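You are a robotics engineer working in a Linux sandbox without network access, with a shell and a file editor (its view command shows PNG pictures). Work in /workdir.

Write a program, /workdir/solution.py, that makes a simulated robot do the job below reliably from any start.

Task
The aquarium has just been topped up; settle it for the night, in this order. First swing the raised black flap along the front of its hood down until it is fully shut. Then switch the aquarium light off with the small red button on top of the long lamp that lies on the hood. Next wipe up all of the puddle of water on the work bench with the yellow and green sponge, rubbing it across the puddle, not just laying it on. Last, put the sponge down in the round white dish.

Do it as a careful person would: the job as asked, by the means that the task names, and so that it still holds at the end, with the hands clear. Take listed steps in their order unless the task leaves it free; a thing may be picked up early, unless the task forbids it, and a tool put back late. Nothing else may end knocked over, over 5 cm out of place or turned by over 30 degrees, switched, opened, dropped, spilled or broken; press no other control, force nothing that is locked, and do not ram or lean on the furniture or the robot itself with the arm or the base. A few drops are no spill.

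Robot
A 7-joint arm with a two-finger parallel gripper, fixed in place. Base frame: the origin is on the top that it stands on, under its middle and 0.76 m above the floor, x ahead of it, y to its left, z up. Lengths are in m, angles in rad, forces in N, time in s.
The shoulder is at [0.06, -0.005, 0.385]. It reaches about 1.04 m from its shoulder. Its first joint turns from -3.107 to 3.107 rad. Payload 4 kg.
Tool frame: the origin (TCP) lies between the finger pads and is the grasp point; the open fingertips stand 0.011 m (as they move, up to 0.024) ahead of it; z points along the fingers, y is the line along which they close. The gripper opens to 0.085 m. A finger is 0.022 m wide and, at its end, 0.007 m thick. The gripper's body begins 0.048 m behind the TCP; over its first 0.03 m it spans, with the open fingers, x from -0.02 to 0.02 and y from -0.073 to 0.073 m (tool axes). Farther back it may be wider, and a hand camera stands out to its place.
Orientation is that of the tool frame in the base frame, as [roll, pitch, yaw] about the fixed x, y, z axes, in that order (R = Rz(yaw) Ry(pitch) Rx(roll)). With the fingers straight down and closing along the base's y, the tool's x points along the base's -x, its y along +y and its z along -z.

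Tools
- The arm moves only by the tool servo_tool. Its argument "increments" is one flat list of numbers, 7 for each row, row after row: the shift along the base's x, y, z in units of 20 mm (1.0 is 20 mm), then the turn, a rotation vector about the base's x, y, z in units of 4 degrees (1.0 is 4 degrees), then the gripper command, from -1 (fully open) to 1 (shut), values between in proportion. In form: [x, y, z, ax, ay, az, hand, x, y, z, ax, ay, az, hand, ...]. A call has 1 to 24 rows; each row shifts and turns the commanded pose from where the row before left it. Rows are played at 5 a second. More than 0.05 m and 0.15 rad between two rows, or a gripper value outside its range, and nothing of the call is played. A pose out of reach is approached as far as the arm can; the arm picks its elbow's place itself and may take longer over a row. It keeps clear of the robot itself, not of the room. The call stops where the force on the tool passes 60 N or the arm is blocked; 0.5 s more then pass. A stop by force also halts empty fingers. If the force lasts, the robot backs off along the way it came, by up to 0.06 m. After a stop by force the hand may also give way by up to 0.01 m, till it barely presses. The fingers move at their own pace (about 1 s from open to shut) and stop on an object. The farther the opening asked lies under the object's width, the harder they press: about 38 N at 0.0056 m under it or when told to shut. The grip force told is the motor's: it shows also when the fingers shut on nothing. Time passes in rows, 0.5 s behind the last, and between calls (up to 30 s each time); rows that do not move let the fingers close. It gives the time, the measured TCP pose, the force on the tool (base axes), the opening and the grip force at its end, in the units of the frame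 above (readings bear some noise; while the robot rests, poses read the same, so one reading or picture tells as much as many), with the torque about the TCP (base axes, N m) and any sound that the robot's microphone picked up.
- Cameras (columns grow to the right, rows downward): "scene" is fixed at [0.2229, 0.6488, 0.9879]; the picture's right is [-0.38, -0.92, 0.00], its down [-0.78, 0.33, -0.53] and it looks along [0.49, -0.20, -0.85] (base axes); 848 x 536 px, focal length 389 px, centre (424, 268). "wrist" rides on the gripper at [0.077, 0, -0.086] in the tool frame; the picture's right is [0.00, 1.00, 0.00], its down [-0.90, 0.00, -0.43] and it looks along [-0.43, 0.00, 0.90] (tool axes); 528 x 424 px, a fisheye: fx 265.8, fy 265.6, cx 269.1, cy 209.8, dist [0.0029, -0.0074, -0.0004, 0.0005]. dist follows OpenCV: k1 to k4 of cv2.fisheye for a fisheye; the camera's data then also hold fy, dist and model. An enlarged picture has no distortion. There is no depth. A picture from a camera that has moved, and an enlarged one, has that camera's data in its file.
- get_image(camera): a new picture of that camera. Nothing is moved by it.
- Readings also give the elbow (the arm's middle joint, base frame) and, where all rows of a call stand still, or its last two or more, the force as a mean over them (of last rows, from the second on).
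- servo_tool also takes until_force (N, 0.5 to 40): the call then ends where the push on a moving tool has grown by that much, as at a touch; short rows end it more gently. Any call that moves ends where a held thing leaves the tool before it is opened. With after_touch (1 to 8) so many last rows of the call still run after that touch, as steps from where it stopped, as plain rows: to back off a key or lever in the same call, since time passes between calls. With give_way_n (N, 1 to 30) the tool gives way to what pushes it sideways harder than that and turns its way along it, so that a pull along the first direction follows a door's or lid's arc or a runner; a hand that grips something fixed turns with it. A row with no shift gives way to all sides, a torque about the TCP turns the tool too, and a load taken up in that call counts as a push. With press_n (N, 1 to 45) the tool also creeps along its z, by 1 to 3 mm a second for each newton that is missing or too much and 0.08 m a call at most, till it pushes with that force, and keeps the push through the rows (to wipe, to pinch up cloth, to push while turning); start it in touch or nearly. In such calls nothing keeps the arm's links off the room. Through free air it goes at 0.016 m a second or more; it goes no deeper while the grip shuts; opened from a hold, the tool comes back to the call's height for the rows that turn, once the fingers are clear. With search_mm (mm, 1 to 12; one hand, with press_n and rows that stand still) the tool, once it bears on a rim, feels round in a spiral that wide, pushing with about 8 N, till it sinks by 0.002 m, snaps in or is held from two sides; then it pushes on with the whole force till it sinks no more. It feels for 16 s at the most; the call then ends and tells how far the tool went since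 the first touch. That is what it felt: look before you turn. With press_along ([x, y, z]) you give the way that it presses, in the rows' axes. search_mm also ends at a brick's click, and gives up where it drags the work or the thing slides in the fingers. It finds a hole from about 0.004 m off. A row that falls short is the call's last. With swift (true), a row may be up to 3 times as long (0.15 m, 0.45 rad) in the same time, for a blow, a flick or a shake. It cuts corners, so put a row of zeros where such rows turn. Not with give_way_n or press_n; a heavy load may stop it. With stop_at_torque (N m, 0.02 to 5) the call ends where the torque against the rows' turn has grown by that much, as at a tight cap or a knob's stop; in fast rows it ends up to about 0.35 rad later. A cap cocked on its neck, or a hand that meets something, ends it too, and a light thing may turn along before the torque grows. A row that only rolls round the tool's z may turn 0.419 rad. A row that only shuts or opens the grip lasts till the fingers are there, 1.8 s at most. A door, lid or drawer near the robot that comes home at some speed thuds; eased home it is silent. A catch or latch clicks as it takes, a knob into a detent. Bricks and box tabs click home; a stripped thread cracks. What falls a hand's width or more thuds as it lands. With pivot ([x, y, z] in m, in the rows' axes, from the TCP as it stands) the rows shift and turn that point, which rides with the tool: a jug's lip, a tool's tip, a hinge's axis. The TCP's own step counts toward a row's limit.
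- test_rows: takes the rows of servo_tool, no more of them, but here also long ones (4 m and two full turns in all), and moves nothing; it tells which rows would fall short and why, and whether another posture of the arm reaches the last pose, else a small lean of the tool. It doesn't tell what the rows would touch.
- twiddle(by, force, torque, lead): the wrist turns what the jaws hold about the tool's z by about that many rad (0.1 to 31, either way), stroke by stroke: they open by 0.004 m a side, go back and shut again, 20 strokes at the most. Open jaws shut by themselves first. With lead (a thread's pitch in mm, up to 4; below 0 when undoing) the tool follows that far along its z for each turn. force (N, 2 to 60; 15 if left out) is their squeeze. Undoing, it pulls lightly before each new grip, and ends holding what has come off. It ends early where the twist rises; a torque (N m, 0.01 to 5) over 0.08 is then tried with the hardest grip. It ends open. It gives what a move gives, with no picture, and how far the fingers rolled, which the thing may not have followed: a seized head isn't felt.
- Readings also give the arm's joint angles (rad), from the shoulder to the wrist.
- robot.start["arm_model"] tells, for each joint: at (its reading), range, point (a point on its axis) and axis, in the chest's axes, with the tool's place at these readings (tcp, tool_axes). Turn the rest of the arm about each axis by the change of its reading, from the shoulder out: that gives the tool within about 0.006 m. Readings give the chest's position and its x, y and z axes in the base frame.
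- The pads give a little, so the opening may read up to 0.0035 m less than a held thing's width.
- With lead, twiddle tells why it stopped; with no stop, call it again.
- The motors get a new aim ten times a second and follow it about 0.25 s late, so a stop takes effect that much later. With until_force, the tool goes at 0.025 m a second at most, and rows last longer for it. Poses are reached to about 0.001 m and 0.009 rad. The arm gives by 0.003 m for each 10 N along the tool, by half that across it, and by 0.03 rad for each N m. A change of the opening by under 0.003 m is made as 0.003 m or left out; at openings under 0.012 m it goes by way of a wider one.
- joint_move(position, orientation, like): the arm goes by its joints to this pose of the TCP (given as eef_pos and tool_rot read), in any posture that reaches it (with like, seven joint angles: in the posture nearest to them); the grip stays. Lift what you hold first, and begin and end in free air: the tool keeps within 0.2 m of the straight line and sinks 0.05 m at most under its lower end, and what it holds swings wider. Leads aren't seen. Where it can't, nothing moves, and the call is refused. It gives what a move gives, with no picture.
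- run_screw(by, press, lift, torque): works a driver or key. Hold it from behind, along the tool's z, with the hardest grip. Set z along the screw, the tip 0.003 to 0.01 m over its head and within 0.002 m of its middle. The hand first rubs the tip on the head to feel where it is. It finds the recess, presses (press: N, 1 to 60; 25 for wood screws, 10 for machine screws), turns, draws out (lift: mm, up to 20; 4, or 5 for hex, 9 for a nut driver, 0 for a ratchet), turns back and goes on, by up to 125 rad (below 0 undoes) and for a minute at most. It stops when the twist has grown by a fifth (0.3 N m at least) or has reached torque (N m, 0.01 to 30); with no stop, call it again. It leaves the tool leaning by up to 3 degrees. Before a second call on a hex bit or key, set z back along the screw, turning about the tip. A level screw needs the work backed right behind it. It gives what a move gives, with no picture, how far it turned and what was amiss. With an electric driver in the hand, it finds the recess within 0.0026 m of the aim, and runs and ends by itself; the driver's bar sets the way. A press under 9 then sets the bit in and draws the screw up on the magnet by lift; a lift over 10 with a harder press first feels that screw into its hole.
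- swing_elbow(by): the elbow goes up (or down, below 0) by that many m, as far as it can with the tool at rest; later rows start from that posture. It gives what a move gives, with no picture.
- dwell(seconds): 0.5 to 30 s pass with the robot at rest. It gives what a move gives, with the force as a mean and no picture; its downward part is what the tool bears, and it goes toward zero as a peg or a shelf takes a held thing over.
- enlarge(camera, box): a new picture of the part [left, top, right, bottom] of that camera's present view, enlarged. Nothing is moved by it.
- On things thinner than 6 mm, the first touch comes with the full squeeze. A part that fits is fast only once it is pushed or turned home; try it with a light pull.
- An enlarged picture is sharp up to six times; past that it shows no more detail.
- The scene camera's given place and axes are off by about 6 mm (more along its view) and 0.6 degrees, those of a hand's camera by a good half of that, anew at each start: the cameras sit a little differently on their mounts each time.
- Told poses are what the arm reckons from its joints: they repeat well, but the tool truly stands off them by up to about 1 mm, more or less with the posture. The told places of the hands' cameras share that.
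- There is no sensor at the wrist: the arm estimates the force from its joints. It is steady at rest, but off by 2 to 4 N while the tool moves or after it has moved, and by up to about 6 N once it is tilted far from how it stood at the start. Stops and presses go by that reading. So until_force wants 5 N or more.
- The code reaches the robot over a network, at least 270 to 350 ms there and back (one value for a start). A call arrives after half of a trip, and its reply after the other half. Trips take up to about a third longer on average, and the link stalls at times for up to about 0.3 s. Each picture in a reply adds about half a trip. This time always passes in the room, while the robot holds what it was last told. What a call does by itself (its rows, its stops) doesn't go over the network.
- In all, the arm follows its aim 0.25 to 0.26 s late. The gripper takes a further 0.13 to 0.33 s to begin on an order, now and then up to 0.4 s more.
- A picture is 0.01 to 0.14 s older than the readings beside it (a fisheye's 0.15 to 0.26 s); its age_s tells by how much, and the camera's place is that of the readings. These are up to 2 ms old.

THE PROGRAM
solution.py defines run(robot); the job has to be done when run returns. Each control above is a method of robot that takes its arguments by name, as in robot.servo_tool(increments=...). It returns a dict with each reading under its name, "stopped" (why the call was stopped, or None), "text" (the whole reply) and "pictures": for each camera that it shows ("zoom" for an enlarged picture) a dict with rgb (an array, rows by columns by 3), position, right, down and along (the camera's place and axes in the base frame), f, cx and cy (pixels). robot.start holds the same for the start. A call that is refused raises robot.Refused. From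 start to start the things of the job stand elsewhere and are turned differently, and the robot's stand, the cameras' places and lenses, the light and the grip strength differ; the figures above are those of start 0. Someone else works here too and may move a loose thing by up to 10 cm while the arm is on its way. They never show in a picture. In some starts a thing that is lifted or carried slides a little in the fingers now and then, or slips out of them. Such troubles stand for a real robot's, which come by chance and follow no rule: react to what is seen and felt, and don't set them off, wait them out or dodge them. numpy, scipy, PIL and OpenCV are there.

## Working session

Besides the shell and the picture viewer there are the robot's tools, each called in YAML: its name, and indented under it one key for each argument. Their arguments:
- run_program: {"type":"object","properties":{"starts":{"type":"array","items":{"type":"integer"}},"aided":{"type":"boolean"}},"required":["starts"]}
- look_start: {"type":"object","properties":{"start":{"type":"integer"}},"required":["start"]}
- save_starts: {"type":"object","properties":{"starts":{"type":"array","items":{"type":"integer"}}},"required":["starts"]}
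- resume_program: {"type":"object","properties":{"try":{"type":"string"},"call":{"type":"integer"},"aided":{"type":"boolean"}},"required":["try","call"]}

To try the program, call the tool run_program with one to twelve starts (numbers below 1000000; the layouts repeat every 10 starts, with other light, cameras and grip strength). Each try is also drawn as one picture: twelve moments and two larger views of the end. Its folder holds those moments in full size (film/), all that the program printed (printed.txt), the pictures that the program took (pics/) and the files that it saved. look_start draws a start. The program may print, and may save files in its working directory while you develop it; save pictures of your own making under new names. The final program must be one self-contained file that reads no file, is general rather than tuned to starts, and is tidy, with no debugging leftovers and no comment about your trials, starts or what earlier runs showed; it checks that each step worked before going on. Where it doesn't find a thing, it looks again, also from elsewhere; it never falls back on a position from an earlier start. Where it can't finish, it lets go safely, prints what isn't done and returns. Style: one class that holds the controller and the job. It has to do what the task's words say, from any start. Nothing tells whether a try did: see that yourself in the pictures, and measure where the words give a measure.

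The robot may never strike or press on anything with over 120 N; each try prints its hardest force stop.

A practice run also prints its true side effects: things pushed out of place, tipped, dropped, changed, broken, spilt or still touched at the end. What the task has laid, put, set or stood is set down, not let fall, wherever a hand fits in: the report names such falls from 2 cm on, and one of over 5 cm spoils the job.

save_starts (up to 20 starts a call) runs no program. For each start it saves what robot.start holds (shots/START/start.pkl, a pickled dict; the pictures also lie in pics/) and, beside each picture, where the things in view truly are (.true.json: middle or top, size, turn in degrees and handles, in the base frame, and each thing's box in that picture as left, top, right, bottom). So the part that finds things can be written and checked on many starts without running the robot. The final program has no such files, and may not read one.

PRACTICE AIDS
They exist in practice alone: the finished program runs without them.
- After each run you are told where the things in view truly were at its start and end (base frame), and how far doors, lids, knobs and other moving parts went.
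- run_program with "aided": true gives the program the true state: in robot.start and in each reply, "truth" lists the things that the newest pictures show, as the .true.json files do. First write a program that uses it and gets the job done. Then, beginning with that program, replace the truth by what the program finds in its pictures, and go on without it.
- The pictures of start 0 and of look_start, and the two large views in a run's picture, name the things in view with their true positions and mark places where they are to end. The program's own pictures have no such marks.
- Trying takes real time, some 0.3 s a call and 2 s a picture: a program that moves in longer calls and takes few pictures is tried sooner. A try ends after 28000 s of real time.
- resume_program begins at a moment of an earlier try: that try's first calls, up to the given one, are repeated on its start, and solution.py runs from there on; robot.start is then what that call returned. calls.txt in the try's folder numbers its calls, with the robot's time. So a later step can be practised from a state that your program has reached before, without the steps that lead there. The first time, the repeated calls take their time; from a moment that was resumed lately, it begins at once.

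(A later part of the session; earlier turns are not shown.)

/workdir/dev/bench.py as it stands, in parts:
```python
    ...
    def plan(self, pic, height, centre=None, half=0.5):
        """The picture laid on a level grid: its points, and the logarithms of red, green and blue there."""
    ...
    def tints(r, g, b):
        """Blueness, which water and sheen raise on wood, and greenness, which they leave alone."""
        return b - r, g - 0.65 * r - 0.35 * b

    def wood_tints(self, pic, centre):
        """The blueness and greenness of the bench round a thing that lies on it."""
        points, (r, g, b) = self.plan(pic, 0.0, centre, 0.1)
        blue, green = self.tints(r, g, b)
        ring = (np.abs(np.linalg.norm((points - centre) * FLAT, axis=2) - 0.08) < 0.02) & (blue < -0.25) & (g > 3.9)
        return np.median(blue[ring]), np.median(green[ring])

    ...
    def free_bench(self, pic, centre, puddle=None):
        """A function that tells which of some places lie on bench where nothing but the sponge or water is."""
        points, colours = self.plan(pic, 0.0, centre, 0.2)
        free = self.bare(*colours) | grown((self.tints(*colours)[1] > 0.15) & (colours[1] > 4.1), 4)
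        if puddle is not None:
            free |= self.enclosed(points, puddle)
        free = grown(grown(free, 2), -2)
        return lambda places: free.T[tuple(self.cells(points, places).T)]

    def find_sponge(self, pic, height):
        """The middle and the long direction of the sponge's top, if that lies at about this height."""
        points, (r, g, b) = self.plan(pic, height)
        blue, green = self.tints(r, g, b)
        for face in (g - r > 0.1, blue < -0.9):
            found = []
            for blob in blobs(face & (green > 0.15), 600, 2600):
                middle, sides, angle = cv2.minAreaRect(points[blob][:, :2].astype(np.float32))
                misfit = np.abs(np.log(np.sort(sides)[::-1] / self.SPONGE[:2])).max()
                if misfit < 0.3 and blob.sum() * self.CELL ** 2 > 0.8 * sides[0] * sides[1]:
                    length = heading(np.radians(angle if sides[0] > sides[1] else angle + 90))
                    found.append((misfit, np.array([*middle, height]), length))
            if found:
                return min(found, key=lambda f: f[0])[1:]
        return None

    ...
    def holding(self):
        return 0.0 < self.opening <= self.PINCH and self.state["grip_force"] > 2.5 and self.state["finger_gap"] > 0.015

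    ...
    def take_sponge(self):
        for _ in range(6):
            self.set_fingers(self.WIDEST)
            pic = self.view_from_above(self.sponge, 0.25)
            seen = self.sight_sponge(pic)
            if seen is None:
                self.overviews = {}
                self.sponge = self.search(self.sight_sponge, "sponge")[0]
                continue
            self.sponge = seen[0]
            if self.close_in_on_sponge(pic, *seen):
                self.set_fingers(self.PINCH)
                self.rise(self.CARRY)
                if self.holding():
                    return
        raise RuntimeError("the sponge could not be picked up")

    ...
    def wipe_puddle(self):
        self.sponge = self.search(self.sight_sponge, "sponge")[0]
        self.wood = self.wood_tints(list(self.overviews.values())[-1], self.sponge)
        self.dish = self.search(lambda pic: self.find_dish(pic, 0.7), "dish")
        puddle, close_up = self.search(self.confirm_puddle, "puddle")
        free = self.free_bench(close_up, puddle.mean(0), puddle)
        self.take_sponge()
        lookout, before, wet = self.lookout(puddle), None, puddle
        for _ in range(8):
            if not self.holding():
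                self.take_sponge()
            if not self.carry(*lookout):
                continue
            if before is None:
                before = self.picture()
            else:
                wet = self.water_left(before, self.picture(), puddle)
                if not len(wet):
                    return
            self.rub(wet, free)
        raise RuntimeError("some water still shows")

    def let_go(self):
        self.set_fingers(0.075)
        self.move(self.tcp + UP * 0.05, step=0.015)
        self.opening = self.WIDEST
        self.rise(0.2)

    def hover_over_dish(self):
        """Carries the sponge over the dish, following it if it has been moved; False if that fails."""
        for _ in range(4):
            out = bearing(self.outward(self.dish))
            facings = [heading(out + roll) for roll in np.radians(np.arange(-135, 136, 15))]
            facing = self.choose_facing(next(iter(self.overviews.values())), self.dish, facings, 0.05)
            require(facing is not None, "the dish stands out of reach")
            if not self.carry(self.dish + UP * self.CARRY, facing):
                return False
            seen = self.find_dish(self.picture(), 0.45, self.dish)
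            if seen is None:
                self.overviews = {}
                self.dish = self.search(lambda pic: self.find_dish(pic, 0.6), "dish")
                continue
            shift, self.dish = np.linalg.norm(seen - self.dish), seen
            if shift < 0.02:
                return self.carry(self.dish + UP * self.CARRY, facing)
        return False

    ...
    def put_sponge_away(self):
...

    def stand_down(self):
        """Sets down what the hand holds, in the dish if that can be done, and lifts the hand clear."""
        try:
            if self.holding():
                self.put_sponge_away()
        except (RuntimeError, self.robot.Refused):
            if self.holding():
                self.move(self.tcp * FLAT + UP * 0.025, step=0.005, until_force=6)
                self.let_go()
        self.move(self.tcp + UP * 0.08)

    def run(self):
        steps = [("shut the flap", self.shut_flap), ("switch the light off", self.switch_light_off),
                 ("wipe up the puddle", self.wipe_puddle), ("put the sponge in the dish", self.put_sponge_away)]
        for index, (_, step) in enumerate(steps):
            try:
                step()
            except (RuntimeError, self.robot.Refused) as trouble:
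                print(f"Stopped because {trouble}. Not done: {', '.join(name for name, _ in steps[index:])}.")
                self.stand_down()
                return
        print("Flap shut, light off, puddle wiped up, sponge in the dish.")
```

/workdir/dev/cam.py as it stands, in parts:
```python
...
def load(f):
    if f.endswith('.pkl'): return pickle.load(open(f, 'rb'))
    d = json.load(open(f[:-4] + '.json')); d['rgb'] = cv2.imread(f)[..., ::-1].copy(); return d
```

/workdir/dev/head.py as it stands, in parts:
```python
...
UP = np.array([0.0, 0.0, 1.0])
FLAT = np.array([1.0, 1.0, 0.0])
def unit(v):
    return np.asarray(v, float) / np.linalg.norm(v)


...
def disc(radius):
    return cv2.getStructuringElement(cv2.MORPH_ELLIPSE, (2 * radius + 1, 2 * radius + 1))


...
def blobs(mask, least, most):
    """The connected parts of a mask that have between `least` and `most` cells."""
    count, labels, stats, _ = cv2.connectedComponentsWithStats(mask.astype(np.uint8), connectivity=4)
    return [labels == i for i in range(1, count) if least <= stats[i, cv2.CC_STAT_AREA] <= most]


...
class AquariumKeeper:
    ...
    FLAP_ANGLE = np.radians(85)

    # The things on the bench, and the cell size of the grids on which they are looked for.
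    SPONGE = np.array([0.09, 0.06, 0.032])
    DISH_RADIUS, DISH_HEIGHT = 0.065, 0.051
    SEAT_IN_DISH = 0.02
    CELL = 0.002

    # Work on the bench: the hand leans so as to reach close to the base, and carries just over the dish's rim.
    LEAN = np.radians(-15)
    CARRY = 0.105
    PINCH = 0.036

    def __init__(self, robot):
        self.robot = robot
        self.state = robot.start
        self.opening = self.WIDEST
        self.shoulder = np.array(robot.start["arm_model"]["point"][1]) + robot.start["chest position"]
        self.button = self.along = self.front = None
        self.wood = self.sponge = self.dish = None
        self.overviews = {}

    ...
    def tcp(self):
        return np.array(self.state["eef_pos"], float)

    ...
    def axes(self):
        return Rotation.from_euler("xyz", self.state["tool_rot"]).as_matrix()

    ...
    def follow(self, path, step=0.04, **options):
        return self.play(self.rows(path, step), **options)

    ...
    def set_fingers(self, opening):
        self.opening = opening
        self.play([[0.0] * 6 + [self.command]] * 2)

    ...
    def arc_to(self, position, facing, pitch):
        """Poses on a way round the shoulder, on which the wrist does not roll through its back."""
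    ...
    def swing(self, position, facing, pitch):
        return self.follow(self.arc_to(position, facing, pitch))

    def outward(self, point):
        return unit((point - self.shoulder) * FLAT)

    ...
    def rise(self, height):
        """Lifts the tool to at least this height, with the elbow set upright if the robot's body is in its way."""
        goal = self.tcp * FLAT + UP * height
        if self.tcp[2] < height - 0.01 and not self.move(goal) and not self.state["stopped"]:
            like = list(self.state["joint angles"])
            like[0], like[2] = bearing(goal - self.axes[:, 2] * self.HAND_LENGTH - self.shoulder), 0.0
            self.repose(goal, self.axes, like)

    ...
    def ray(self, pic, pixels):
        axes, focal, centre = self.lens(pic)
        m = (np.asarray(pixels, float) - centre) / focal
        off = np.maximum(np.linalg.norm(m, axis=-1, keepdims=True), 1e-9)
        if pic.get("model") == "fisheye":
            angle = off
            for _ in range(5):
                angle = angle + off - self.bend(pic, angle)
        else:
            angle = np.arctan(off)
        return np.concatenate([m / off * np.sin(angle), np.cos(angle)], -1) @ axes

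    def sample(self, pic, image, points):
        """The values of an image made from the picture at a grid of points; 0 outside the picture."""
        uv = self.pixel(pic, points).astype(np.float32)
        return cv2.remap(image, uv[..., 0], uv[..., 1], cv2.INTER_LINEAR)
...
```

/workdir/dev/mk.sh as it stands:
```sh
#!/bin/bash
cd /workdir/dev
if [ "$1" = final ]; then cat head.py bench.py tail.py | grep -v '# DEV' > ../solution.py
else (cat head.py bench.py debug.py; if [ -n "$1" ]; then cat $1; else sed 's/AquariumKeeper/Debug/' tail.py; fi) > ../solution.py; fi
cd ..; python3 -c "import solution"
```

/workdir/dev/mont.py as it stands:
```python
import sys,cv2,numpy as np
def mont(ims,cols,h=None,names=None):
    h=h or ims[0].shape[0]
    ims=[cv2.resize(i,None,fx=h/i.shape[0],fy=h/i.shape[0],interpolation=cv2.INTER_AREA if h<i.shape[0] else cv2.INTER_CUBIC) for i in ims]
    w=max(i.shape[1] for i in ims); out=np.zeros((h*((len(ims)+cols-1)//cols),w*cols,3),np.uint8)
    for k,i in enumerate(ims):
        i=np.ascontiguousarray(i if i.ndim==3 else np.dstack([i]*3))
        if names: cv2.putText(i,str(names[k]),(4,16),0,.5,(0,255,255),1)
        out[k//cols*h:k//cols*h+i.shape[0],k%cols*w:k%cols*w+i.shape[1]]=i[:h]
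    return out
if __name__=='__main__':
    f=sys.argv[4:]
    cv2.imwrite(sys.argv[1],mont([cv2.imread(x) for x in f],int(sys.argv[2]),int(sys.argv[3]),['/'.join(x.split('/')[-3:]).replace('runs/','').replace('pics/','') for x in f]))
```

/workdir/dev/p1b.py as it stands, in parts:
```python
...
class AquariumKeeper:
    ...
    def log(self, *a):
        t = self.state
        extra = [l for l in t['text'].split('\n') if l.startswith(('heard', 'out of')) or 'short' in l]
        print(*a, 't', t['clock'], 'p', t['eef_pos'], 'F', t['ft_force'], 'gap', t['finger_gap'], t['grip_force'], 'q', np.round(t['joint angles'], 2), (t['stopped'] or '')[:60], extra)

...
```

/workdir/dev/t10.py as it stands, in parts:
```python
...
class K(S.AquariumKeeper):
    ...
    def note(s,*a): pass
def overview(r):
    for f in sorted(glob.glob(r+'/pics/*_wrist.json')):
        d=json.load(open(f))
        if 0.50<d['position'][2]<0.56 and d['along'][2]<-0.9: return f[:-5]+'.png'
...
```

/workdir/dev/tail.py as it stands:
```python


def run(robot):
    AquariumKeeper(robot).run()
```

```bash
cd /workdir; cp dev/head.py dev/head_v1.py; cp dev/bench.py dev/bench_v1.py; python3 - <<'E'
import re
h=open('dev/head.py').read(); b=open('dev/bench.py').read()
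def sub(s,a,c):
    assert s.count(a)==1,(s.count(a),a); return s.replace(a,c)
h=sub(h,'''    # Work on the bench: the hand leans so as to reach close to the base, and carries just over the dish's rim.
    LEAN = np.radians(-15)
    CARRY = 0.105
''','''    # Work on the bench: the hand leans so as to reach close to the base, and carries low but for the dish's rim.
    LEAN = np.radians(-15)
    CARRY, OVER_RIM = 0.105, 0.13
''')
h=sub(h,"self.wood = self.sponge = self.dish = None","self.wood = self.sponge = self.dish = self.clearing = None")
b=sub(b,'''        self.rise(self.CARRY)
        if self.holding():
            self.swing(position, facing, self.LEAN)
''','''        self.rise(position[2])
        if self.holding():
            self.swing(position, facing, self.LEAN)
''')
b=sub(b,'''        free = self.free_bench(close_up, puddle.mean(0), puddle)
''','''        self.clearing = puddle.mean(0)
        free = self.free_bench(close_up, self.clearing, puddle)
''')
b=sub(b,'''            if not self.carry(self.dish + UP * self.CARRY, facing):
                return False
            seen =''','''            if not self.carry(self.dish + UP * self.OVER_RIM, facing):
                return False
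            self.move(self.dish + UP * self.CARRY, until_force=6)
            seen =''')
b=sub(b,'''    def hover_over_dish(self):''','''    def lay_aside(self):
        """Sets the sponge down on the free part of the bench."""
        self.rise(self.OVER_RIM)
        if self.carry(self.clearing + UP * self.OVER_RIM, self.outward(self.clearing)):
            self.move(self.clearing + UP * 0.025, step=0.005, until_force=6)
        self.let_go()

    def hover_over_dish(self):''')
b=sub(b,'''        for _ in range(5):
            if not self.holding():
                self.take_sponge()
            if not self.hover_over_dish():
                continue
            self.move(self.dish + UP * 0.03, step=0.004, until_force=6)
            if self.holding() and self.tcp[2] > self.DISH_HEIGHT + self.SPONGE[2] - 0.012:
                continue
''','''        for attempt in range(6):
            if not self.holding():
                self.take_sponge()
            if not self.hover_over_dish():
                continue
            self.move(self.dish + UP * 0.03, step=0.004, until_force=6)
            on_rim = self.tcp[2] > self.DISH_HEIGHT + self.SPONGE[2] - 0.012
            if self.holding() and on_rim:
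                if attempt % 2:
                    self.lay_aside()
                continue
''')
i=b.index('    def stand_down(self):')
b=b[:i]+'''    def stand_down(self):
        """Sets down what the hand holds and lifts the hand clear; True if that put the sponge in the dish."""
        try:
            if self.holding():
                self.put_sponge_away()
                return True
        except (RuntimeError, self.robot.Refused):
            if self.holding():
                self.lay_aside()
        self.move(self.tcp + UP * 0.08)
        return False

    def run(self):
        steps = [("shut the flap", self.shut_flap), ("switch the light off", self.switch_light_off),
                 ("wipe up the puddle", self.wipe_puddle), ("put the sponge in the dish", self.put_sponge_away)]
        while steps:
            try:
                steps[0][1]()
            except (RuntimeError, self.robot.Refused) as trouble:
                print(f"Could not {steps[0][0]}: {trouble}.")
                if self.stand_down():
                    steps.pop()
                break
            steps.pop(0)
        if steps:
            print(f"Not done: {', '.join(name for name, _ in steps)}.")
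        else:
            print("Flap shut, light off, puddle wiped up, sponge in the dish.")
'''
b=sub(b,'''        self.rise(self.OVER_RIM)
        if self.carry(self.clearing''','''        if self.carry(self.clearing''')
open('dev/head.py','w').write(h); open('dev/bench.py','w').write(b)
E
cat > dev/faulty.py <<'E'


class Faulty(Debug):
    faults = {}
    n = {}

    def due(self, name):
        self.n[name] = self.n.get(name, 0) + 1
        f = self.faults.get((name, self.n[name]))
        if f is not None:
            self.note('!!!!!! fault', name, self.n[name], f)
        return f

    def drop(self):
        self.set_fingers(self.WIDEST); self.set_fingers(self.PINCH)

    def carry(self, position, facing):
        f = self.due('carry')
        if f is not None:
            self.rise(position[2])
            way = self.arc_to(position, facing, self.LEAN)
            self.follow(way[:max(1, int(round(len(way) * f)))]); self.drop()
            self.swing(position, facing, self.LEAN)
        return super().carry(position, facing)

    def strokes(self, wet, facing, free):
        pts, over = super().strokes(wet, facing, free)
        f = self.faults.get(('short', self.n.get('rub', 0)))
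        if f is not None:
            pts = [p + facing * f for p in pts[:3]]
        return pts, over

    def rub(self, wet, free):
        self.due('rub')
        return super().rub(wet, free)

    def move(self, position, axes=None, step=0.04, **o):
        if 'press_n' in o:
            f = self.due('stroke')
            if f is not None:
                super().move(self.tcp + (position - self.tcp) * f, axes, step, **o); self.set_fingers(self.WIDEST)
                super().move(self.tcp + UP * 0.04); self.set_fingers(self.PINCH)
                return False
        return super().move(position, axes, step, **o)

    def close_in_on_sponge(self, pic, middle, length):
        f = self.due('close')
        if f is not None:
            middle = middle + np.array(f)
        ok = super().close_in_on_sponge(pic, middle, length)
        if ok:
            f = self.due('grip')
            if f is not None:
                self.move(self.tcp + unit(self.axes[:, 0] * FLAT) * f[0] + UP * f[1], step=0.005)
        return ok

    def hover_over_dish(self):
        f = self.due('hover')
        if f is not None:
            self.dish = self.dish + np.array(f)
        ok = super().hover_over_dish()
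        if ok:
            f = self.due('seat')
            if f is not None:
                self.dish = self.dish + np.array(f); self.move(self.dish + UP * self.CARRY)
        return ok


def run(robot):
    robot.start.setdefault("arm_model", {'point': [[0, 0, 0], [0.06, 0, 0]]})
    robot.start.setdefault("chest position", np.array([0, 0, 0.385]))
    k = Faulty(robot); k.shoulder = np.array([0.06, 0, 0.385])
    k.along = unit(k.axes[:, 2] * FLAT); k.front = np.cross(UP, k.along)
    k.button = k.tcp + k.along * 0.2 - k.front * 0.1 - UP * 0.12
    k.faults = FAULTS
    k.shut_flap = k.switch_light_off = lambda: None
    k.run()
E
cat > dev/fault.sh <<'E'
#!/bin/bash
cd /workdir/dev; (cat faulty.py; echo "FAULTS = $1") > ex_f.py; ./mk.sh ex_f.py
E
chmod +x dev/fault.sh
cat > dev/brief.sh <<'E'
#!/bin/bash
d=$(ls -d /workdir/runs/* | tail -1); echo $d
grep -v -e '^servo.*\]  \[\]$' -e can_follow -e choose_facing -e 'puddle score' -e lookout $d/log.txt | sed -e 's/ q \[[^]]*\]//' -e 's/array//g' -e 's/ q $//' -e 's/: the force on the tool changed.*\[/ [/' | cut -c1-${1:-170}
E
chmod +x dev/brief.sh
dev/fault.sh "{('close',1):(0.06,0.05,0),('carry',1):0.6,('carry',3):0.5,('stroke',1):0.5,('hover',1):(-0.07,0.06,0)}"
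```

```text
(no output)
```

resume_program:
  try: "019_start200"
  call: 36

```text
start 200: the program ran to its end; ended at 248 s after 111 calls; force stops 0; side effects: none; picture: runs/020_start200/film.png
truly, at the start (base frame, m): feeding flap middle [0.876, 0.365, 0.373], turned to 85.0 degrees (shut 0.0, open 100.0); strip light button middle [0.814, 0.192, 0.385], slid to -0.0 (shut 0.0, open 0.003); sponge middle [0.391, -0.08, 0.016]; plastic dish middle [0.502, -0.163, 0.025], turned -135.0 degrees
truly, at the end (base frame, m): feeding flap middle [0.85, 0.39, 0.332], turned to -0.0 degrees (shut 0.0, open 100.0); strip light button middle [0.814, 0.192, 0.385], slid to -0.0 (shut 0.0, open 0.003); sponge middle [0.501, -0.162, 0.036]; plastic dish middle [0.503, -0.163, 0.025], turned -135.0 degrees; strip light plug middle [0.593, -0.31, 0.14], turned -135.0 degrees; lid middle [0.417, -0.29, 0.104], turned -135.0 degrees; filter plug middle [0.515, -0.387, 0.14], turned -135.0 degrees; fish flakes middle [0.417, -0.29, 0.055], turned -135.0 degrees; postcard middle [0.742, -0.176, 0.414], turned -135.0 degrees
truly, parts that move: feeding flap turns from 0 (shut) to 100 (open) degrees: 85 at the start, -0 to 85 on the way, -0 at the end; strip light button slides from 0 (shut) to 3 (open) mm: -0 at the start, -0 to 0.7 on the way, -0 at the end
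Flap shut, light off, puddle wiped up, sponge in the dish.
```

```bash
cd /workdir; dev/brief.sh
```

```text
/workdir/runs/020_start200
== shut_flap -> None t 73.6
== switch_light_off -> None t 73.6
== find_sponge -> (([ 0.3973, -0.0626, 0.052 ]), ([0.7593, 0.6508, 0. ])) t 76.0
== find_sponge -> (([ 0.3932, -0.0719, 0.032 ]), ([0.7682, 0.6402, 0. ])) t 76.0
   dish score 0.9392825961112976
== find_dish -> [ 0.5019 -0.1533 0. ] t 76.0
== find_sponge -> (([ 0.3986, -0.0791, 0.052 ]), ([0.7593, 0.6508, 0. ])) t 83.6
== find_sponge -> (([ 0.3935, -0.0783, 0.032 ]), ([0.7682, 0.6402, 0. ])) t 83.6
!!!!!! fault close 1 (0.06, 0.05, 0)
== find_sponge -> (([ 0.3954, -0.0767, 0.032 ]), ([0.7634, 0.6459, 0. ])) t 89.0
== close_in_on_sponge -> False t 89.0
== find_sponge -> (([ 0.3983, -0.08 , 0.052 ]), ([0.7593, 0.6508, 0. ])) t 96.5
== find_sponge -> (([ 0.3934, -0.0787, 0.032 ]), ([0.7682, 0.6402, 0. ])) t 96.5
== find_sponge -> (([ 0.3937, -0.0759, 0.032 ]), ([0.7682, 0.6402, 0. ])) t 99.8
== find_sponge -> (([ 0.3989, -0.0728, 0.032 ]), ([0.7593, 0.6508, 0. ])) t 105.2
== close_in_on_sponge -> True t 105.2
== take_sponge -> None t 110.2
!!!!!! fault carry 1 0.6
== find_sponge -> (([ 0.356 , -0.0801, 0.052 ]), ([0.9968, 0.0797, 0. ])) t 123.0
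== find_sponge -> (([ 0.3507, -0.0777, 0.032 ]), ([0.9971, 0.0767, 0. ])) t 123.0
== find_sponge -> (([ 0.3525, -0.077 , 0.032 ]), ([0.9975, 0.0712, 0. ])) t 125.9
== find_sponge -> (([ 0.358 , -0.0769, 0.032 ]), ([0.9975, 0.0712, 0. ])) t 130.5
== close_in_on_sponge -> True t 130.5
== take_sponge -> None t 135.5
   strokes [[0.327, -0.006], [0.284, 0.138], [0.327, -0.006], [0.354, 0.002], [0.311, 0.146], [0.354, 0.002]] overrun 0.03178484860853949 roll 0.0
!!!!!! fault carry 3 0.5
== rub -> None t 144.9
== find_sponge -> (([ 0.3392, -0.0447, 0.052 ]), ([-0.9959, 0.0905, 0. ])) t 150.0
== find_sponge -> (([ 0.3318, -0.0474, 0.032 ]), ([-0.9965, 0.083 , 0. ])) t 150.0
== find_sponge -> (([ 0.3326, -0.0496, 0.032 ]), ([-0.9975, 0.0712, 0. ])) t 152.7
== find_sponge -> (([ 0.3384, -0.0506, 0.032 ]), ([-0.9965, 0.083 , 0. ])) t 157.3
== close_in_on_sponge -> True t 157.3
== take_sponge -> None t 161.8
   water: seen 0.9980372914622179 contrast 0.18466586 change -0.0002616048 wet 1297
== water_left -> [[0.3152 0.0221 0. ] [0.3172 0.0221 0. ] [0.3192 0.0221 0. ] ... [0.3392 0.1101 0. ] [0.3332 0.1121 0. ] [0.3352 0.1121 0. ]] t 163.0
   strokes [[0.322, -0.012], [0.285, 0.134], [0.322, -0.012], [0.349, -0.005], [0.312, 0.141], [0.349, -0.005]] overrun 0.032844084648572795 roll 0.0
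servo 9 {'until_force': 6} t 169.6 p [0.3231, -0.0114, 0.0362] F [-0.4, 0.2, 3.7] gap 0.0384 8.5 stopped in row 9 []
!!!!!! fault stroke 1 0.5
== rub -> None t 178.2
== find_sponge -> (([0.3135, 0.0635, 0.052 ]), ([0.9701, 0.2425, 0. ])) t 183.4
== find_sponge -> (([0.3052, 0.061 , 0.032 ]), ([0.9648, 0.2631, 0. ])) t 183.4
== find_sponge -> (([0.3058, 0.0611, 0.032 ]), ([0.9701, 0.2425, 0. ])) t 186.4
== find_sponge -> (([0.3121, 0.0618, 0.032 ]), ([0.9701, 0.2425, 0. ])) t 190.9
== close_in_on_sponge -> True t 190.9
== take_sponge -> None t 195.5
   water: seen 1.0 contrast 0.19171938 change 0.18048865 wet 248
== water_left -> [[0.3572 0.0541 0. ] [0.3592 0.0541 0. ] [0.3552 0.0561 0. ] [0.3572 0.0561 0. ] [0.3592 0.0561 0. ] [0.3612 0.0561 0. ] [0.3552 0.0581 0. ] [0.3572 0.05
   strokes [[0.368, 0.022], [0.298, 0.131], [0.368, 0.022], [0.381, 0.03], [0.311, 0.14], [0.381, 0.03]] overrun 0.03216243196283312 roll 0.2617993877991494
servo 9 {'until_force': 6} t 204.4 p [0.3687, 0.0216, 0.0361] F [0.8, -1.3, 3.2] gap 0.0389 7.6 stopped in row 9 []
== rub -> None t 219.9
   water: seen 1.0 contrast 0.19125435 change 0.18620992 wet 0
== water_left -> [] t 223.5
== wipe_puddle -> None t 223.5
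!!!!!! fault hover 1 (-0.07, 0.06, 0)
   dish score 0.7452856302261353
== find_dish -> [ 0.5019 -0.1593 0. ] t 229.0
   dish score 0.7087916731834412
== find_dish -> [ 0.5079 -0.1613 0. ] t 234.1
== hover_over_dish -> True t 235.7
servo 19 {'until_force': 6} t 240.2 p [0.509, -0.1617, 0.043] F [-1.2, 1.7, 3.8] gap 0.0384 8.1 stopped in row 19 []
   dish score 0.8405861854553223
== find_dish -> [ 0.5059 -0.1613 0. ] t 247.5
== find_sponge -> (([ 0.5032, -0.1612, 0.052 ]), ([-0.9971, 0.0767, 0. ])) t 247.5
== sponge_in_dish -> True t 247.5
== put_sponge_away -> None t 247.5
```

```bash
cd /workdir; dev/fault.sh "{('grip',1):(0.022,0.008)}"
```

```text
(no output)
```

resume_program:
  try: "019_start222"
  call: 36

```text
start 222: the program ran to its end; ended at 178 s after 65 calls; force stops 0; side effects: none; picture: runs/021_start222/film.png
truly, at the start (base frame, m): feeding flap middle [0.877, -0.362, 0.373], turned to 85.0 degrees (shut 0.0, open 100.0); sponge middle [0.159, -0.21, 0.016]; plastic dish middle [0.251, -0.452, 0.025], turned -99.0 degrees; postcard middle [0.4, -0.65, 0.414], turned 180.0 degrees
truly, at the end (base frame, m): feeding flap middle [0.877, -0.326, 0.332], turned to -0.0 degrees (shut 0.0, open 100.0); sponge middle [0.251, -0.45, 0.035]; plastic dish middle [0.251, -0.452, 0.025], turned -99.0 degrees; strip light plug middle [0.2, -0.638, 0.14], turned 180.0 degrees; lid middle [0.09, -0.5, 0.104], turned 180.0 degrees; fish flakes middle [0.09, -0.5, 0.055], turned 180.0 degrees; filter plug middle [0.09, -0.638, 0.14], turned 180.0 degrees; postcard middle [0.4, -0.65, 0.414], turned 180.0 degrees
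truly, parts that move: feeding flap turns from 0 (shut) to 100 (open) degrees: 85 at the start, -0 to 85 on the way, -0 at the end; strip light button slides from 0 (shut) to 3 (open) mm: -0 at the start, -0 to -0 on the way, -0 at the end
Flap shut, light off, puddle wiped up, sponge in the dish.
```

```bash
cd /workdir; dev/brief.sh | tail -n +9; dev/fault.sh "{('carry',4):0.7,('seat',1):(0.04,0.02,0)}"
```

```text
== find_sponge -> (([ 0.1622, -0.2149, 0.032 ]), ([0.206 , 0.9785, 0. ])) t 77.0
== find_sponge -> (([ 0.1582, -0.2162, 0.032 ]), ([0.2124, 0.9772, 0. ])) t 80.1
== find_sponge -> (([ 0.1579, -0.2181, 0.032 ]), ([0.2249, 0.9744, 0. ])) t 86.1
!!!!!! fault grip 1 (0.022, 0.008)
== close_in_on_sponge -> True t 88.4
== take_sponge -> None t 93.1
   strokes [[0.227, -0.241], [0.287, -0.103], [0.227, -0.241], [0.26, -0.255], [0.319, -0.117], [0.26, -0.255]] overrun 0.031760025336114654 roll 0.2617993877991494
servo 9 {'until_force': 6} t 101.6 p [0.227, -0.2413, 0.0486] F [0.4, 0.5, 2.8] gap 0.0368 4.7 stopped in row 5 []
servo 16 {'press_n': 8, 'press_along': [0, 0, -1]} t 113.5 p [0.2857, -0.2024, 0.0421] F [0.0, -1.4, 5.3] gap 0.036 1.5 stopped in row 9: the held thing left the tool; th
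== rub -> None t 113.5
== find_sponge -> (([ 0.2165, -0.21 , 0.052 ]), ([-0.9285, 0.3714, 0. ])) t 119.2
== find_sponge -> (([ 0.2071, -0.2069, 0.032 ]), ([-0.9285, 0.3714, 0. ])) t 119.2
== find_sponge -> (([ 0.2069, -0.2053, 0.032 ]), ([-0.9285, 0.3714, 0. ])) t 121.9
== find_sponge -> (([ 0.2096, -0.2052, 0.032 ]), ([-0.9149, 0.4036, 0. ])) t 126.2
== close_in_on_sponge -> True t 126.2
== take_sponge -> None t 130.1
   water: seen 1.0 contrast 0.18041366 change 0.16001278 wet 556
== water_left -> [[ 0.2884 -0.2162 0. ] [ 0.2904 -0.2162 0. ] [ 0.2924 -0.2162 0. ] ... [ 0.2984 -0.1502 0. ] [ 0.3004 -0.1502 0. ] [ 0.3024 -0.1502 0. ]] t 132.4
   strokes [[0.286, -0.248], [0.301, -0.118], [0.286, -0.248], [0.302, -0.249], [0.317, -0.12], [0.302, -0.249]] overrun 0.03141081613667138 roll 0.5235987755982988
servo 9 {'until_force': 6} t 139.7 p [0.2875, -0.2477, 0.0377] F [-0.8, 0.4, 4.4] gap 0.038 8.3 stopped in row 8 []
== rub -> None t 154.8
   water: seen 1.0 contrast 0.1807267 change 0.17967701 wet 0
== water_left -> [] t 158.6
== wipe_puddle -> None t 158.6
   dish score 0.6514158248901367
== find_dish -> [ 0.2533 -0.4556 0. ] t 165.0
== hover_over_dish -> True t 166.6
servo 19 {'until_force': 6} t 170.9 p [0.2534, -0.4565, 0.0453] F [-0.4, 1.0, 2.2] gap 0.038 7.4 stopped in row 17 []
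   dish score 0.7060617208480835
== find_dish -> [ 0.2533 -0.4576 0. ] t 177.4
== find_sponge -> (([ 0.2537, -0.454 , 0.052 ]), ([-0.4472, 0.8944, 0. ])) t 177.4
== sponge_in_dish -> True t 177.4
== put_sponge_away -> None t 177.4
```

resume_program:
  try: "019_start233"
  call: 36

```text
start 233: the program ran to its end; ended at 174 s after 56 calls; force stops 0; side effects: none; picture: runs/022_start233/film.png
truly, at the start (base frame, m): feeding flap middle [0.362, 0.827, 0.373], turned to 85.0 degrees (shut 0.0, open 100.0); strip light button middle [0.44, 0.661, 0.385], slid to -0.0 (shut 0.0, open 0.003); sponge middle [0.312, 0.132, 0.016]; plastic dish middle [0.47, 0.19, 0.025], turned -90.0 degrees; red goldfish middle [0.331, 0.665, 0.302], turned 94.0 degrees
truly, at the end (base frame, m): feeding flap middle [0.326, 0.827, 0.332], turned to -0.0 degrees (shut 0.0, open 100.0); strip light button middle [0.44, 0.661, 0.385], slid to -0.0 (shut 0.0, open 0.003); sponge middle [0.297, 0.144, 0.016]; plastic dish middle [0.47, 0.19, 0.025], turned -90.0 degrees
truly, parts that move: feeding flap turns from 0 (shut) to 100 (open) degrees: 85 at the start, -0 to 85 on the way, -0 at the end; strip light button slides from 0 (shut) to 3 (open) mm: -0 at the start, -0 to 1.5 on the way, -0 at the end; filter button slides from 0 (shut) to 3 (open) mm: -0 at the start, -0 to -0 on the way, -0 at the end
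Could not put the sponge in the dish: the sponge was not found.
Not done: put the sponge in the dish.
```

```bash
cd /workdir; dev/brief.sh | tail -n +16
```

```text
== rub -> None t 117.5
   water: seen 1.0 contrast 0.22011098 change 0.21493661 wet 0
== water_left -> [] t 121.4
== wipe_puddle -> None t 121.4
!!!!!! fault carry 4 0.7
== hover_over_dish -> False t 131.0
== find_sponge -> None t 135.9
== find_sponge -> None t 135.9
== find_sponge -> None t 139.5
== find_sponge -> None t 139.5
== find_sponge -> None t 142.8
== find_sponge -> None t 142.8
== find_sponge -> None t 147.5
== find_sponge -> None t 147.5
== find_sponge -> None t 151.6
== find_sponge -> None t 151.6
== find_sponge -> None t 154.8
== find_sponge -> None t 154.8
== find_sponge -> None t 159.4
== find_sponge -> None t 159.4
== find_sponge -> None t 171.1
== find_sponge -> None t 171.1
```

```bash
cd /workdir; ls runs | tail -3; d=runs/022_start233; ls $d/pics/*.png | tail -12; grep -A14 'fault carry' $d/log.txt | cut -c1-200
```

```text
020_start200
021_start222
022_start233
runs/022_start233/pics/060_wrist.png
runs/022_start233/pics/064_wrist.png
runs/022_start233/pics/070_wrist.png
runs/022_start233/pics/086_wrist.png
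runs/022_start233/pics/098_wrist.png
runs/022_start233/pics/101_wrist.png
runs/022_start233/pics/103_wrist.png
runs/022_start233/pics/106_wrist.png
runs/022_start233/pics/108_wrist.png
runs/022_start233/pics/110_wrist.png
runs/022_start233/pics/113_wrist.png
runs/022_start233/pics/117_wrist.png
!!!!!! fault carry 4 0.7
servo 1 {} t 123.9 p [0.2991, 0.125, 0.1295] F [0.6, 1.1, 0.3] gap 0.0374 6.9 q [ 0.63  0.63  0.21  2.19 -0.2   0.6   0.22]  []
servo 4 {} t 125.6 p [0.4118, 0.1711, 0.13] F [-0.5, 0.2, 1.0] gap 0.0374 6.8 q [ 0.62  0.77  0.22  1.77 -0.14  0.87  0.28]  []
servo 2 {} t 127.6 p [0.4109, 0.1709, 0.1294] F [0.2, -0.1, 2.0] gap 0.0851 0.1 q [ 0.62  0.77  0.22  1.78 -0.14  0.87  0.28]  []
servo 2 {} t 129.6 p [0.4109, 0.1709, 0.1293] F [0.1, -0.2, 1.9] gap 0.036 0.0 q [ 0.62  0.77  0.22  1.78 -0.14  0.87  0.28]  []
servo 2 {} t 131.0 p [0.469, 0.1902, 0.1302] F [-0.9, 1.6, 1.6] gap 0.036 0.1 q [ 0.6   0.86  0.21  1.55 -0.1   1.    0.32]  []
== hover_over_dish -> False t 131.0 q 
servo 2 {} t 133.3 p [0.4692, 0.1904, 0.1302] F [-0.8, 1.6, 1.5] gap 0.0851 0.2 q [ 0.6   0.86  0.21  1.55 -0.1   1.    0.32]  []
servo 1 {} t 134.4 p [0.4696, 0.1906, 0.1507] F [-0.4, 0.5, 0.7] gap 0.0851 0.0 q [ 0.6   0.82  0.21  1.55 -0.1   1.04  0.32]  []
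servo 3 {} t 135.9 p [0.4687, 0.19, 0.25] F [0.3, 0.0, -0.2] gap 0.0851 0.1 q [ 0.62  0.51  0.28  1.74 -0.18  0.91  0.17]  []
== find_sponge -> None t 135.9 q 
== find_sponge -> None t 135.9 q 
servo 11 {} t 139.5 p [0.2146, 0.3687, 0.4501] F [0.2, 0.3, -0.5] gap 0.0851 0.1 q [ 1.15  0.13 -0.03  1.58  0.01  1.32 -0.01]  []
== find_sponge -> None t 139.5 q 
== find_sponge -> None t 139.5 q 
```

View /workdir/runs/022_start233/film.png

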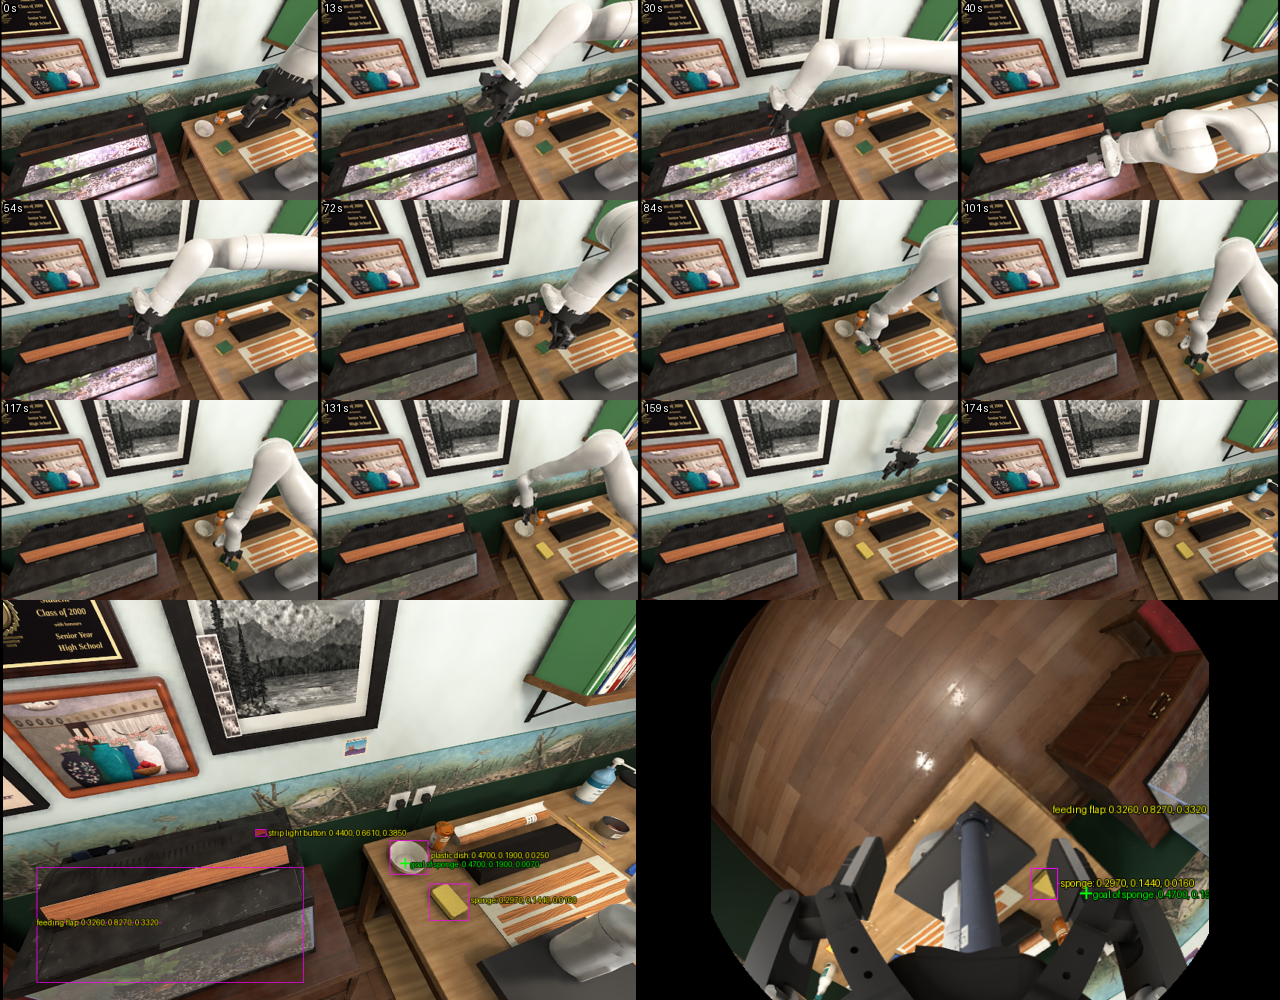

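```bash
cd /workdir; P=runs/022_start233/pics; python3 dev/mont.py v/a.png 3 424 $P/098_wrist.png $P/101_wrist.png $P/103_wrist.png; cat > dev/t11.py <<'E'
from t10 import *
k=K()
for n in ('098','101','103','106','108','110'):
    pic=load(f'/workdir/runs/022_start233/pics/{n}_wrist.png'); c=np.array([.297,.144,.032])
    pts,(r,g,b)=k.plan(pic,0.032,c,0.12); bl,gr=k.tints(r,g,b); d=np.linalg.norm(pts-c,axis=2)
    for nm,m in (('sponge',d<0.022),('wood',(d>0.08)&(d<0.1))):
        print(n,nm,'rgb',np.round([np.exp(np.median(x[m])) for x in (r,g,b)]),'blue',np.percentile(bl[m],[5,50,95]),'green',np.percentile(gr[m],[5,50,95]),'g-r',np.median((g-r)[m]).round(2))
E
cd dev; python3 t11.py
```

```text
098 sponge rgb [259. 258. 149.] blue [-0.575 -0.554 -0.539] green [0.187 0.191 0.194] g-r -0.0
098 wood rgb [215. 172. 121.] blue [-0.621 -0.554 -0.081] green [-0.035 -0.024  0.024] g-r -0.22
101 sponge rgb [246. 219. 110.] blue [-0.815 -0.802 -0.793] green [0.162 0.166 0.17 ] g-r -0.12
101 wood rgb [178. 139.  94.] blue [-0.694 -0.624 -0.138] green [-0.033 -0.021  0.02 ] g-r -0.24
103 sponge rgb [250. 221. 111.] blue [-0.818 -0.809 -0.8  ] green [0.157 0.159 0.163] g-r -0.12
103 wood rgb [187. 148. 103.] blue [-0.643 -0.588 -0.168] green [-0.039 -0.028  0.014] g-r -0.23
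106 sponge rgb [58. 56. 55.] blue [-0.13  -0.044 -0.022] green [-0.031 -0.013 -0.001] g-r -0.03
106 wood rgb [186. 146.  99.] blue [-0.668 -0.613 -0.018] green [-0.035 -0.02   0.008] g-r -0.23
108 sponge rgb [259. 238. 125.] blue [-0.748 -0.724 -0.703] green [0.169 0.172 0.175] g-r -0.08
108 wood rgb [196. 155. 106.] blue [-0.676 -0.587 -0.07 ] green [-0.029 -0.018  0.03 ] g-r -0.23
110 sponge rgb [65. 63. 62.] blue [-0.111 -0.091 -0.033] green [-0.037 -0.022 -0.003] g-r -0.05
110 wood rgb [198. 156. 105.] blue [-0.661 -0.604 -0.021] green [-0.03  -0.015  0.037] g-r -0.23
```

View /workdir/v/a.png

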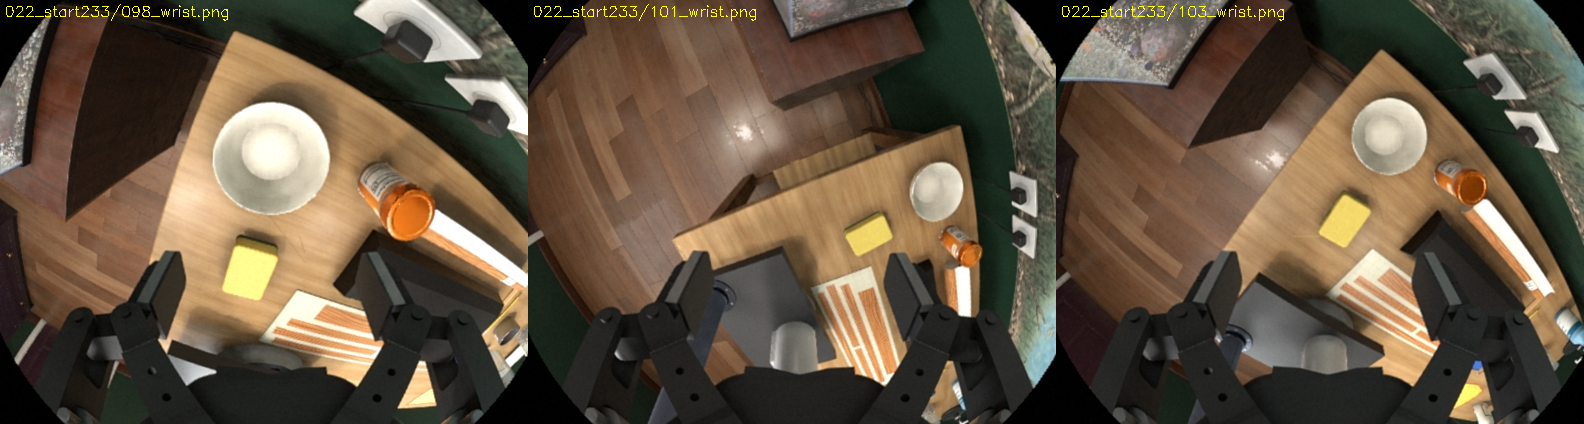

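```bash
cd /workdir; python3 - <<'E'
b=open('dev/bench.py').read()
def sub(s,a,c):
    assert s.count(a)==1,(s.count(a),a); return s.replace(a,c)
b=sub(b,'''        """The middle and the long direction of the sponge's top, if that lies at about this height."""
        points, (r, g, b) = self.plan(pic, height)
        blue, green = self.tints(r, g, b)
        for face in (g - r > 0.1, blue < -0.9):
            found = []
            for blob in blobs(face & (green > 0.15), 600, 2600):
''','''        """The middle and the long direction of the sponge's top, green or yellow, if that lies at about this height."""
        points, (r, g, b) = self.plan(pic, height)
        blue, green = self.tints(r, g, b)
        scourer = (green > 0.15) & (g - r > 0.1)
        foam = (green > 0.08) & (blue < -0.2) & (g > 4.4) & ~scourer
        for face in (scourer, foam & (g > cv2.dilate(g * foam, disc(12)) - 0.2)):
            found = []
            for blob in blobs(face, 600, 2600):
''')
b=sub(b,"[1] > 0.15) & (colours[1] > 4.1)","[1] > 0.12) & (colours[1] > 4.1)")
open('dev/bench.py','w').write(b)
E
dev/mk.sh; cat > dev/t12.py <<'E'
from t10 import *
k=K()
for n in ('098','101','103','106','108','110'):
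    print(n,k.find_sponge(load(f'/workdir/runs/022_start233/pics/{n}_wrist.png'),0.032))
W=[]
for r in sorted(glob.glob('/workdir/runs/01[589]_start*')):
    f=overview(r)
    if f:
        pic=load(f); W.append(k.wood_tints(pic,k.find_sponge(pic,0.032)[0]))
print('wood tints',np.min(W,0),np.max(W,0))
# false alarms: pictures in which the sponge is in the hand or out of view
bad=0;n=0
for r in sorted(glob.glob('/workdir/runs/019_start*')):
    fs=sorted(glob.glob(r+'/pics/*_wrist.png'))
    for f in fs[5:8]+fs[-4:-1]:
        s=k.find_sponge(load(f),0.032); n+=1
        if s is not None: print(f[-32:],s)
print(n)
E
cd dev; python3 t12.py; cd ..; dev/fault.sh "{('carry',4):0.7,('seat',1):(0.04,0.02,0)}"
```

```text
098 (array([0.299, 0.145, 0.032]), array([0.993, 0.117, 0.   ]))
101 (array([0.295, 0.145, 0.032]), array([0.992, 0.124, 0.   ]))
103 (array([0.298, 0.145, 0.032]), array([0.992, 0.124, 0.   ]))
106 None
108 (array([0.296, 0.145, 0.032]), array([0.991, 0.132, 0.   ]))
110 None
wood tints [-0.775 -0.046] [-0.621 -0.01 ]
60
```

resume_program:
  try: "019_start233"
  call: 36

```text
start 233: the program ran to its end; ended at 171 s after 61 calls; force stops 0; side effects: none; picture: runs/023_start233/film.png
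truly, at the start (base frame, m): feeding flap middle [0.362, 0.827, 0.373], turned to 85.0 degrees (shut 0.0, open 100.0); strip light button middle [0.44, 0.661, 0.385], slid to -0.0 (shut 0.0, open 0.003); sponge middle [0.312, 0.132, 0.016]; plastic dish middle [0.47, 0.19, 0.025], turned -90.0 degrees; red goldfish middle [0.331, 0.665, 0.302], turned 94.0 degrees
truly, at the end (base frame, m): feeding flap middle [0.326, 0.827, 0.332], turned to -0.0 degrees (shut 0.0, open 100.0); strip light button middle [0.44, 0.661, 0.385], slid to -0.0 (shut 0.0, open 0.003); sponge middle [0.474, 0.179, 0.046]; plastic dish middle [0.45, 0.179, 0.025], turned -96.0 degrees; strip light plug middle [0.638, 0.15, 0.14], turned -90.0 degrees; lid middle [0.5, 0.04, 0.104], turned -90.0 degrees; filter plug middle [0.638, 0.04, 0.14], turned -90.0 degrees; postcard middle [0.65, 0.35, 0.414], turned -90.0 degrees; fish flakes middle [0.5, 0.04, 0.055], turned -90.0 degrees
truly, parts that move: feeding flap turns from 0 (shut) to 100 (open) degrees: 85 at the start, -0 to 85 on the way, -0 at the end; strip light button slides from 0 (shut) to 3 (open) mm: -0 at the start, -0 to 1.5 on the way, -0 at the end; filter button slides from 0 (shut) to 3 (open) mm: -0 at the start, -0 to -0 on the way, -0 at the end
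Flap shut, light off, puddle wiped up, sponge in the dish.
```

```bash
cd /workdir; dev/brief.sh | tail -n +18
```

```text
== water_left -> [] t 124.5
== wipe_puddle -> None t 124.5
!!!!!! fault carry 4 0.7
== hover_over_dish -> False t 133.5
== find_sponge -> (([0.3295, 0.1201, 0.052 ]), ([0.8849, 0.4657, 0. ])) t 138.2
== find_sponge -> (([0.3145, 0.113 , 0.032 ]), ([0.8815, 0.4722, 0. ])) t 138.2
== find_sponge -> (([0.3133, 0.1107, 0.032 ]), ([0.8742, 0.4856, 0. ])) t 141.3
== find_sponge -> None t 146.7
== close_in_on_sponge -> True t 146.7
== take_sponge -> None t 151.3
   dish score 0.6852072477340698
== find_dish -> [0.4725 0.1897 0. ] t 156.5
!!!!!! fault seat 1 (0.04, 0.02, 0)
== hover_over_dish -> True t 159.2
servo 19 {'until_force': 6} t 163.2 p [0.5134, 0.2094, 0.0534] F [0.6, 0.7, 5.1] gap 0.0374 7.7 stopped in row 16 []
   dish score 0.6579042673110962
== find_dish -> [0.4545 0.1797 0. ] t 170.1
== find_sponge -> (([0.4658, 0.1773, 0.052 ]), ([-0.2631, 0.9648, 0. ])) t 170.1
== sponge_in_dish -> True t 170.1
== put_sponge_away -> None t 170.1
```

```bash
cd /workdir; P=runs/023_start233/pics; ls $P/*.png | tail -6; python3 dev/mont.py v/a.png 3 424 $(ls $P/*_wrist.png | tail -4 | sed -n '2p;3p;4p')
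```

```text
runs/023_start233/pics/087_wrist.png
runs/023_start233/pics/098_wrist.png
runs/023_start233/pics/102_wrist.png
runs/023_start233/pics/105_wrist.png
runs/023_start233/pics/113_wrist.png
runs/023_start233/pics/123_wrist.png
```

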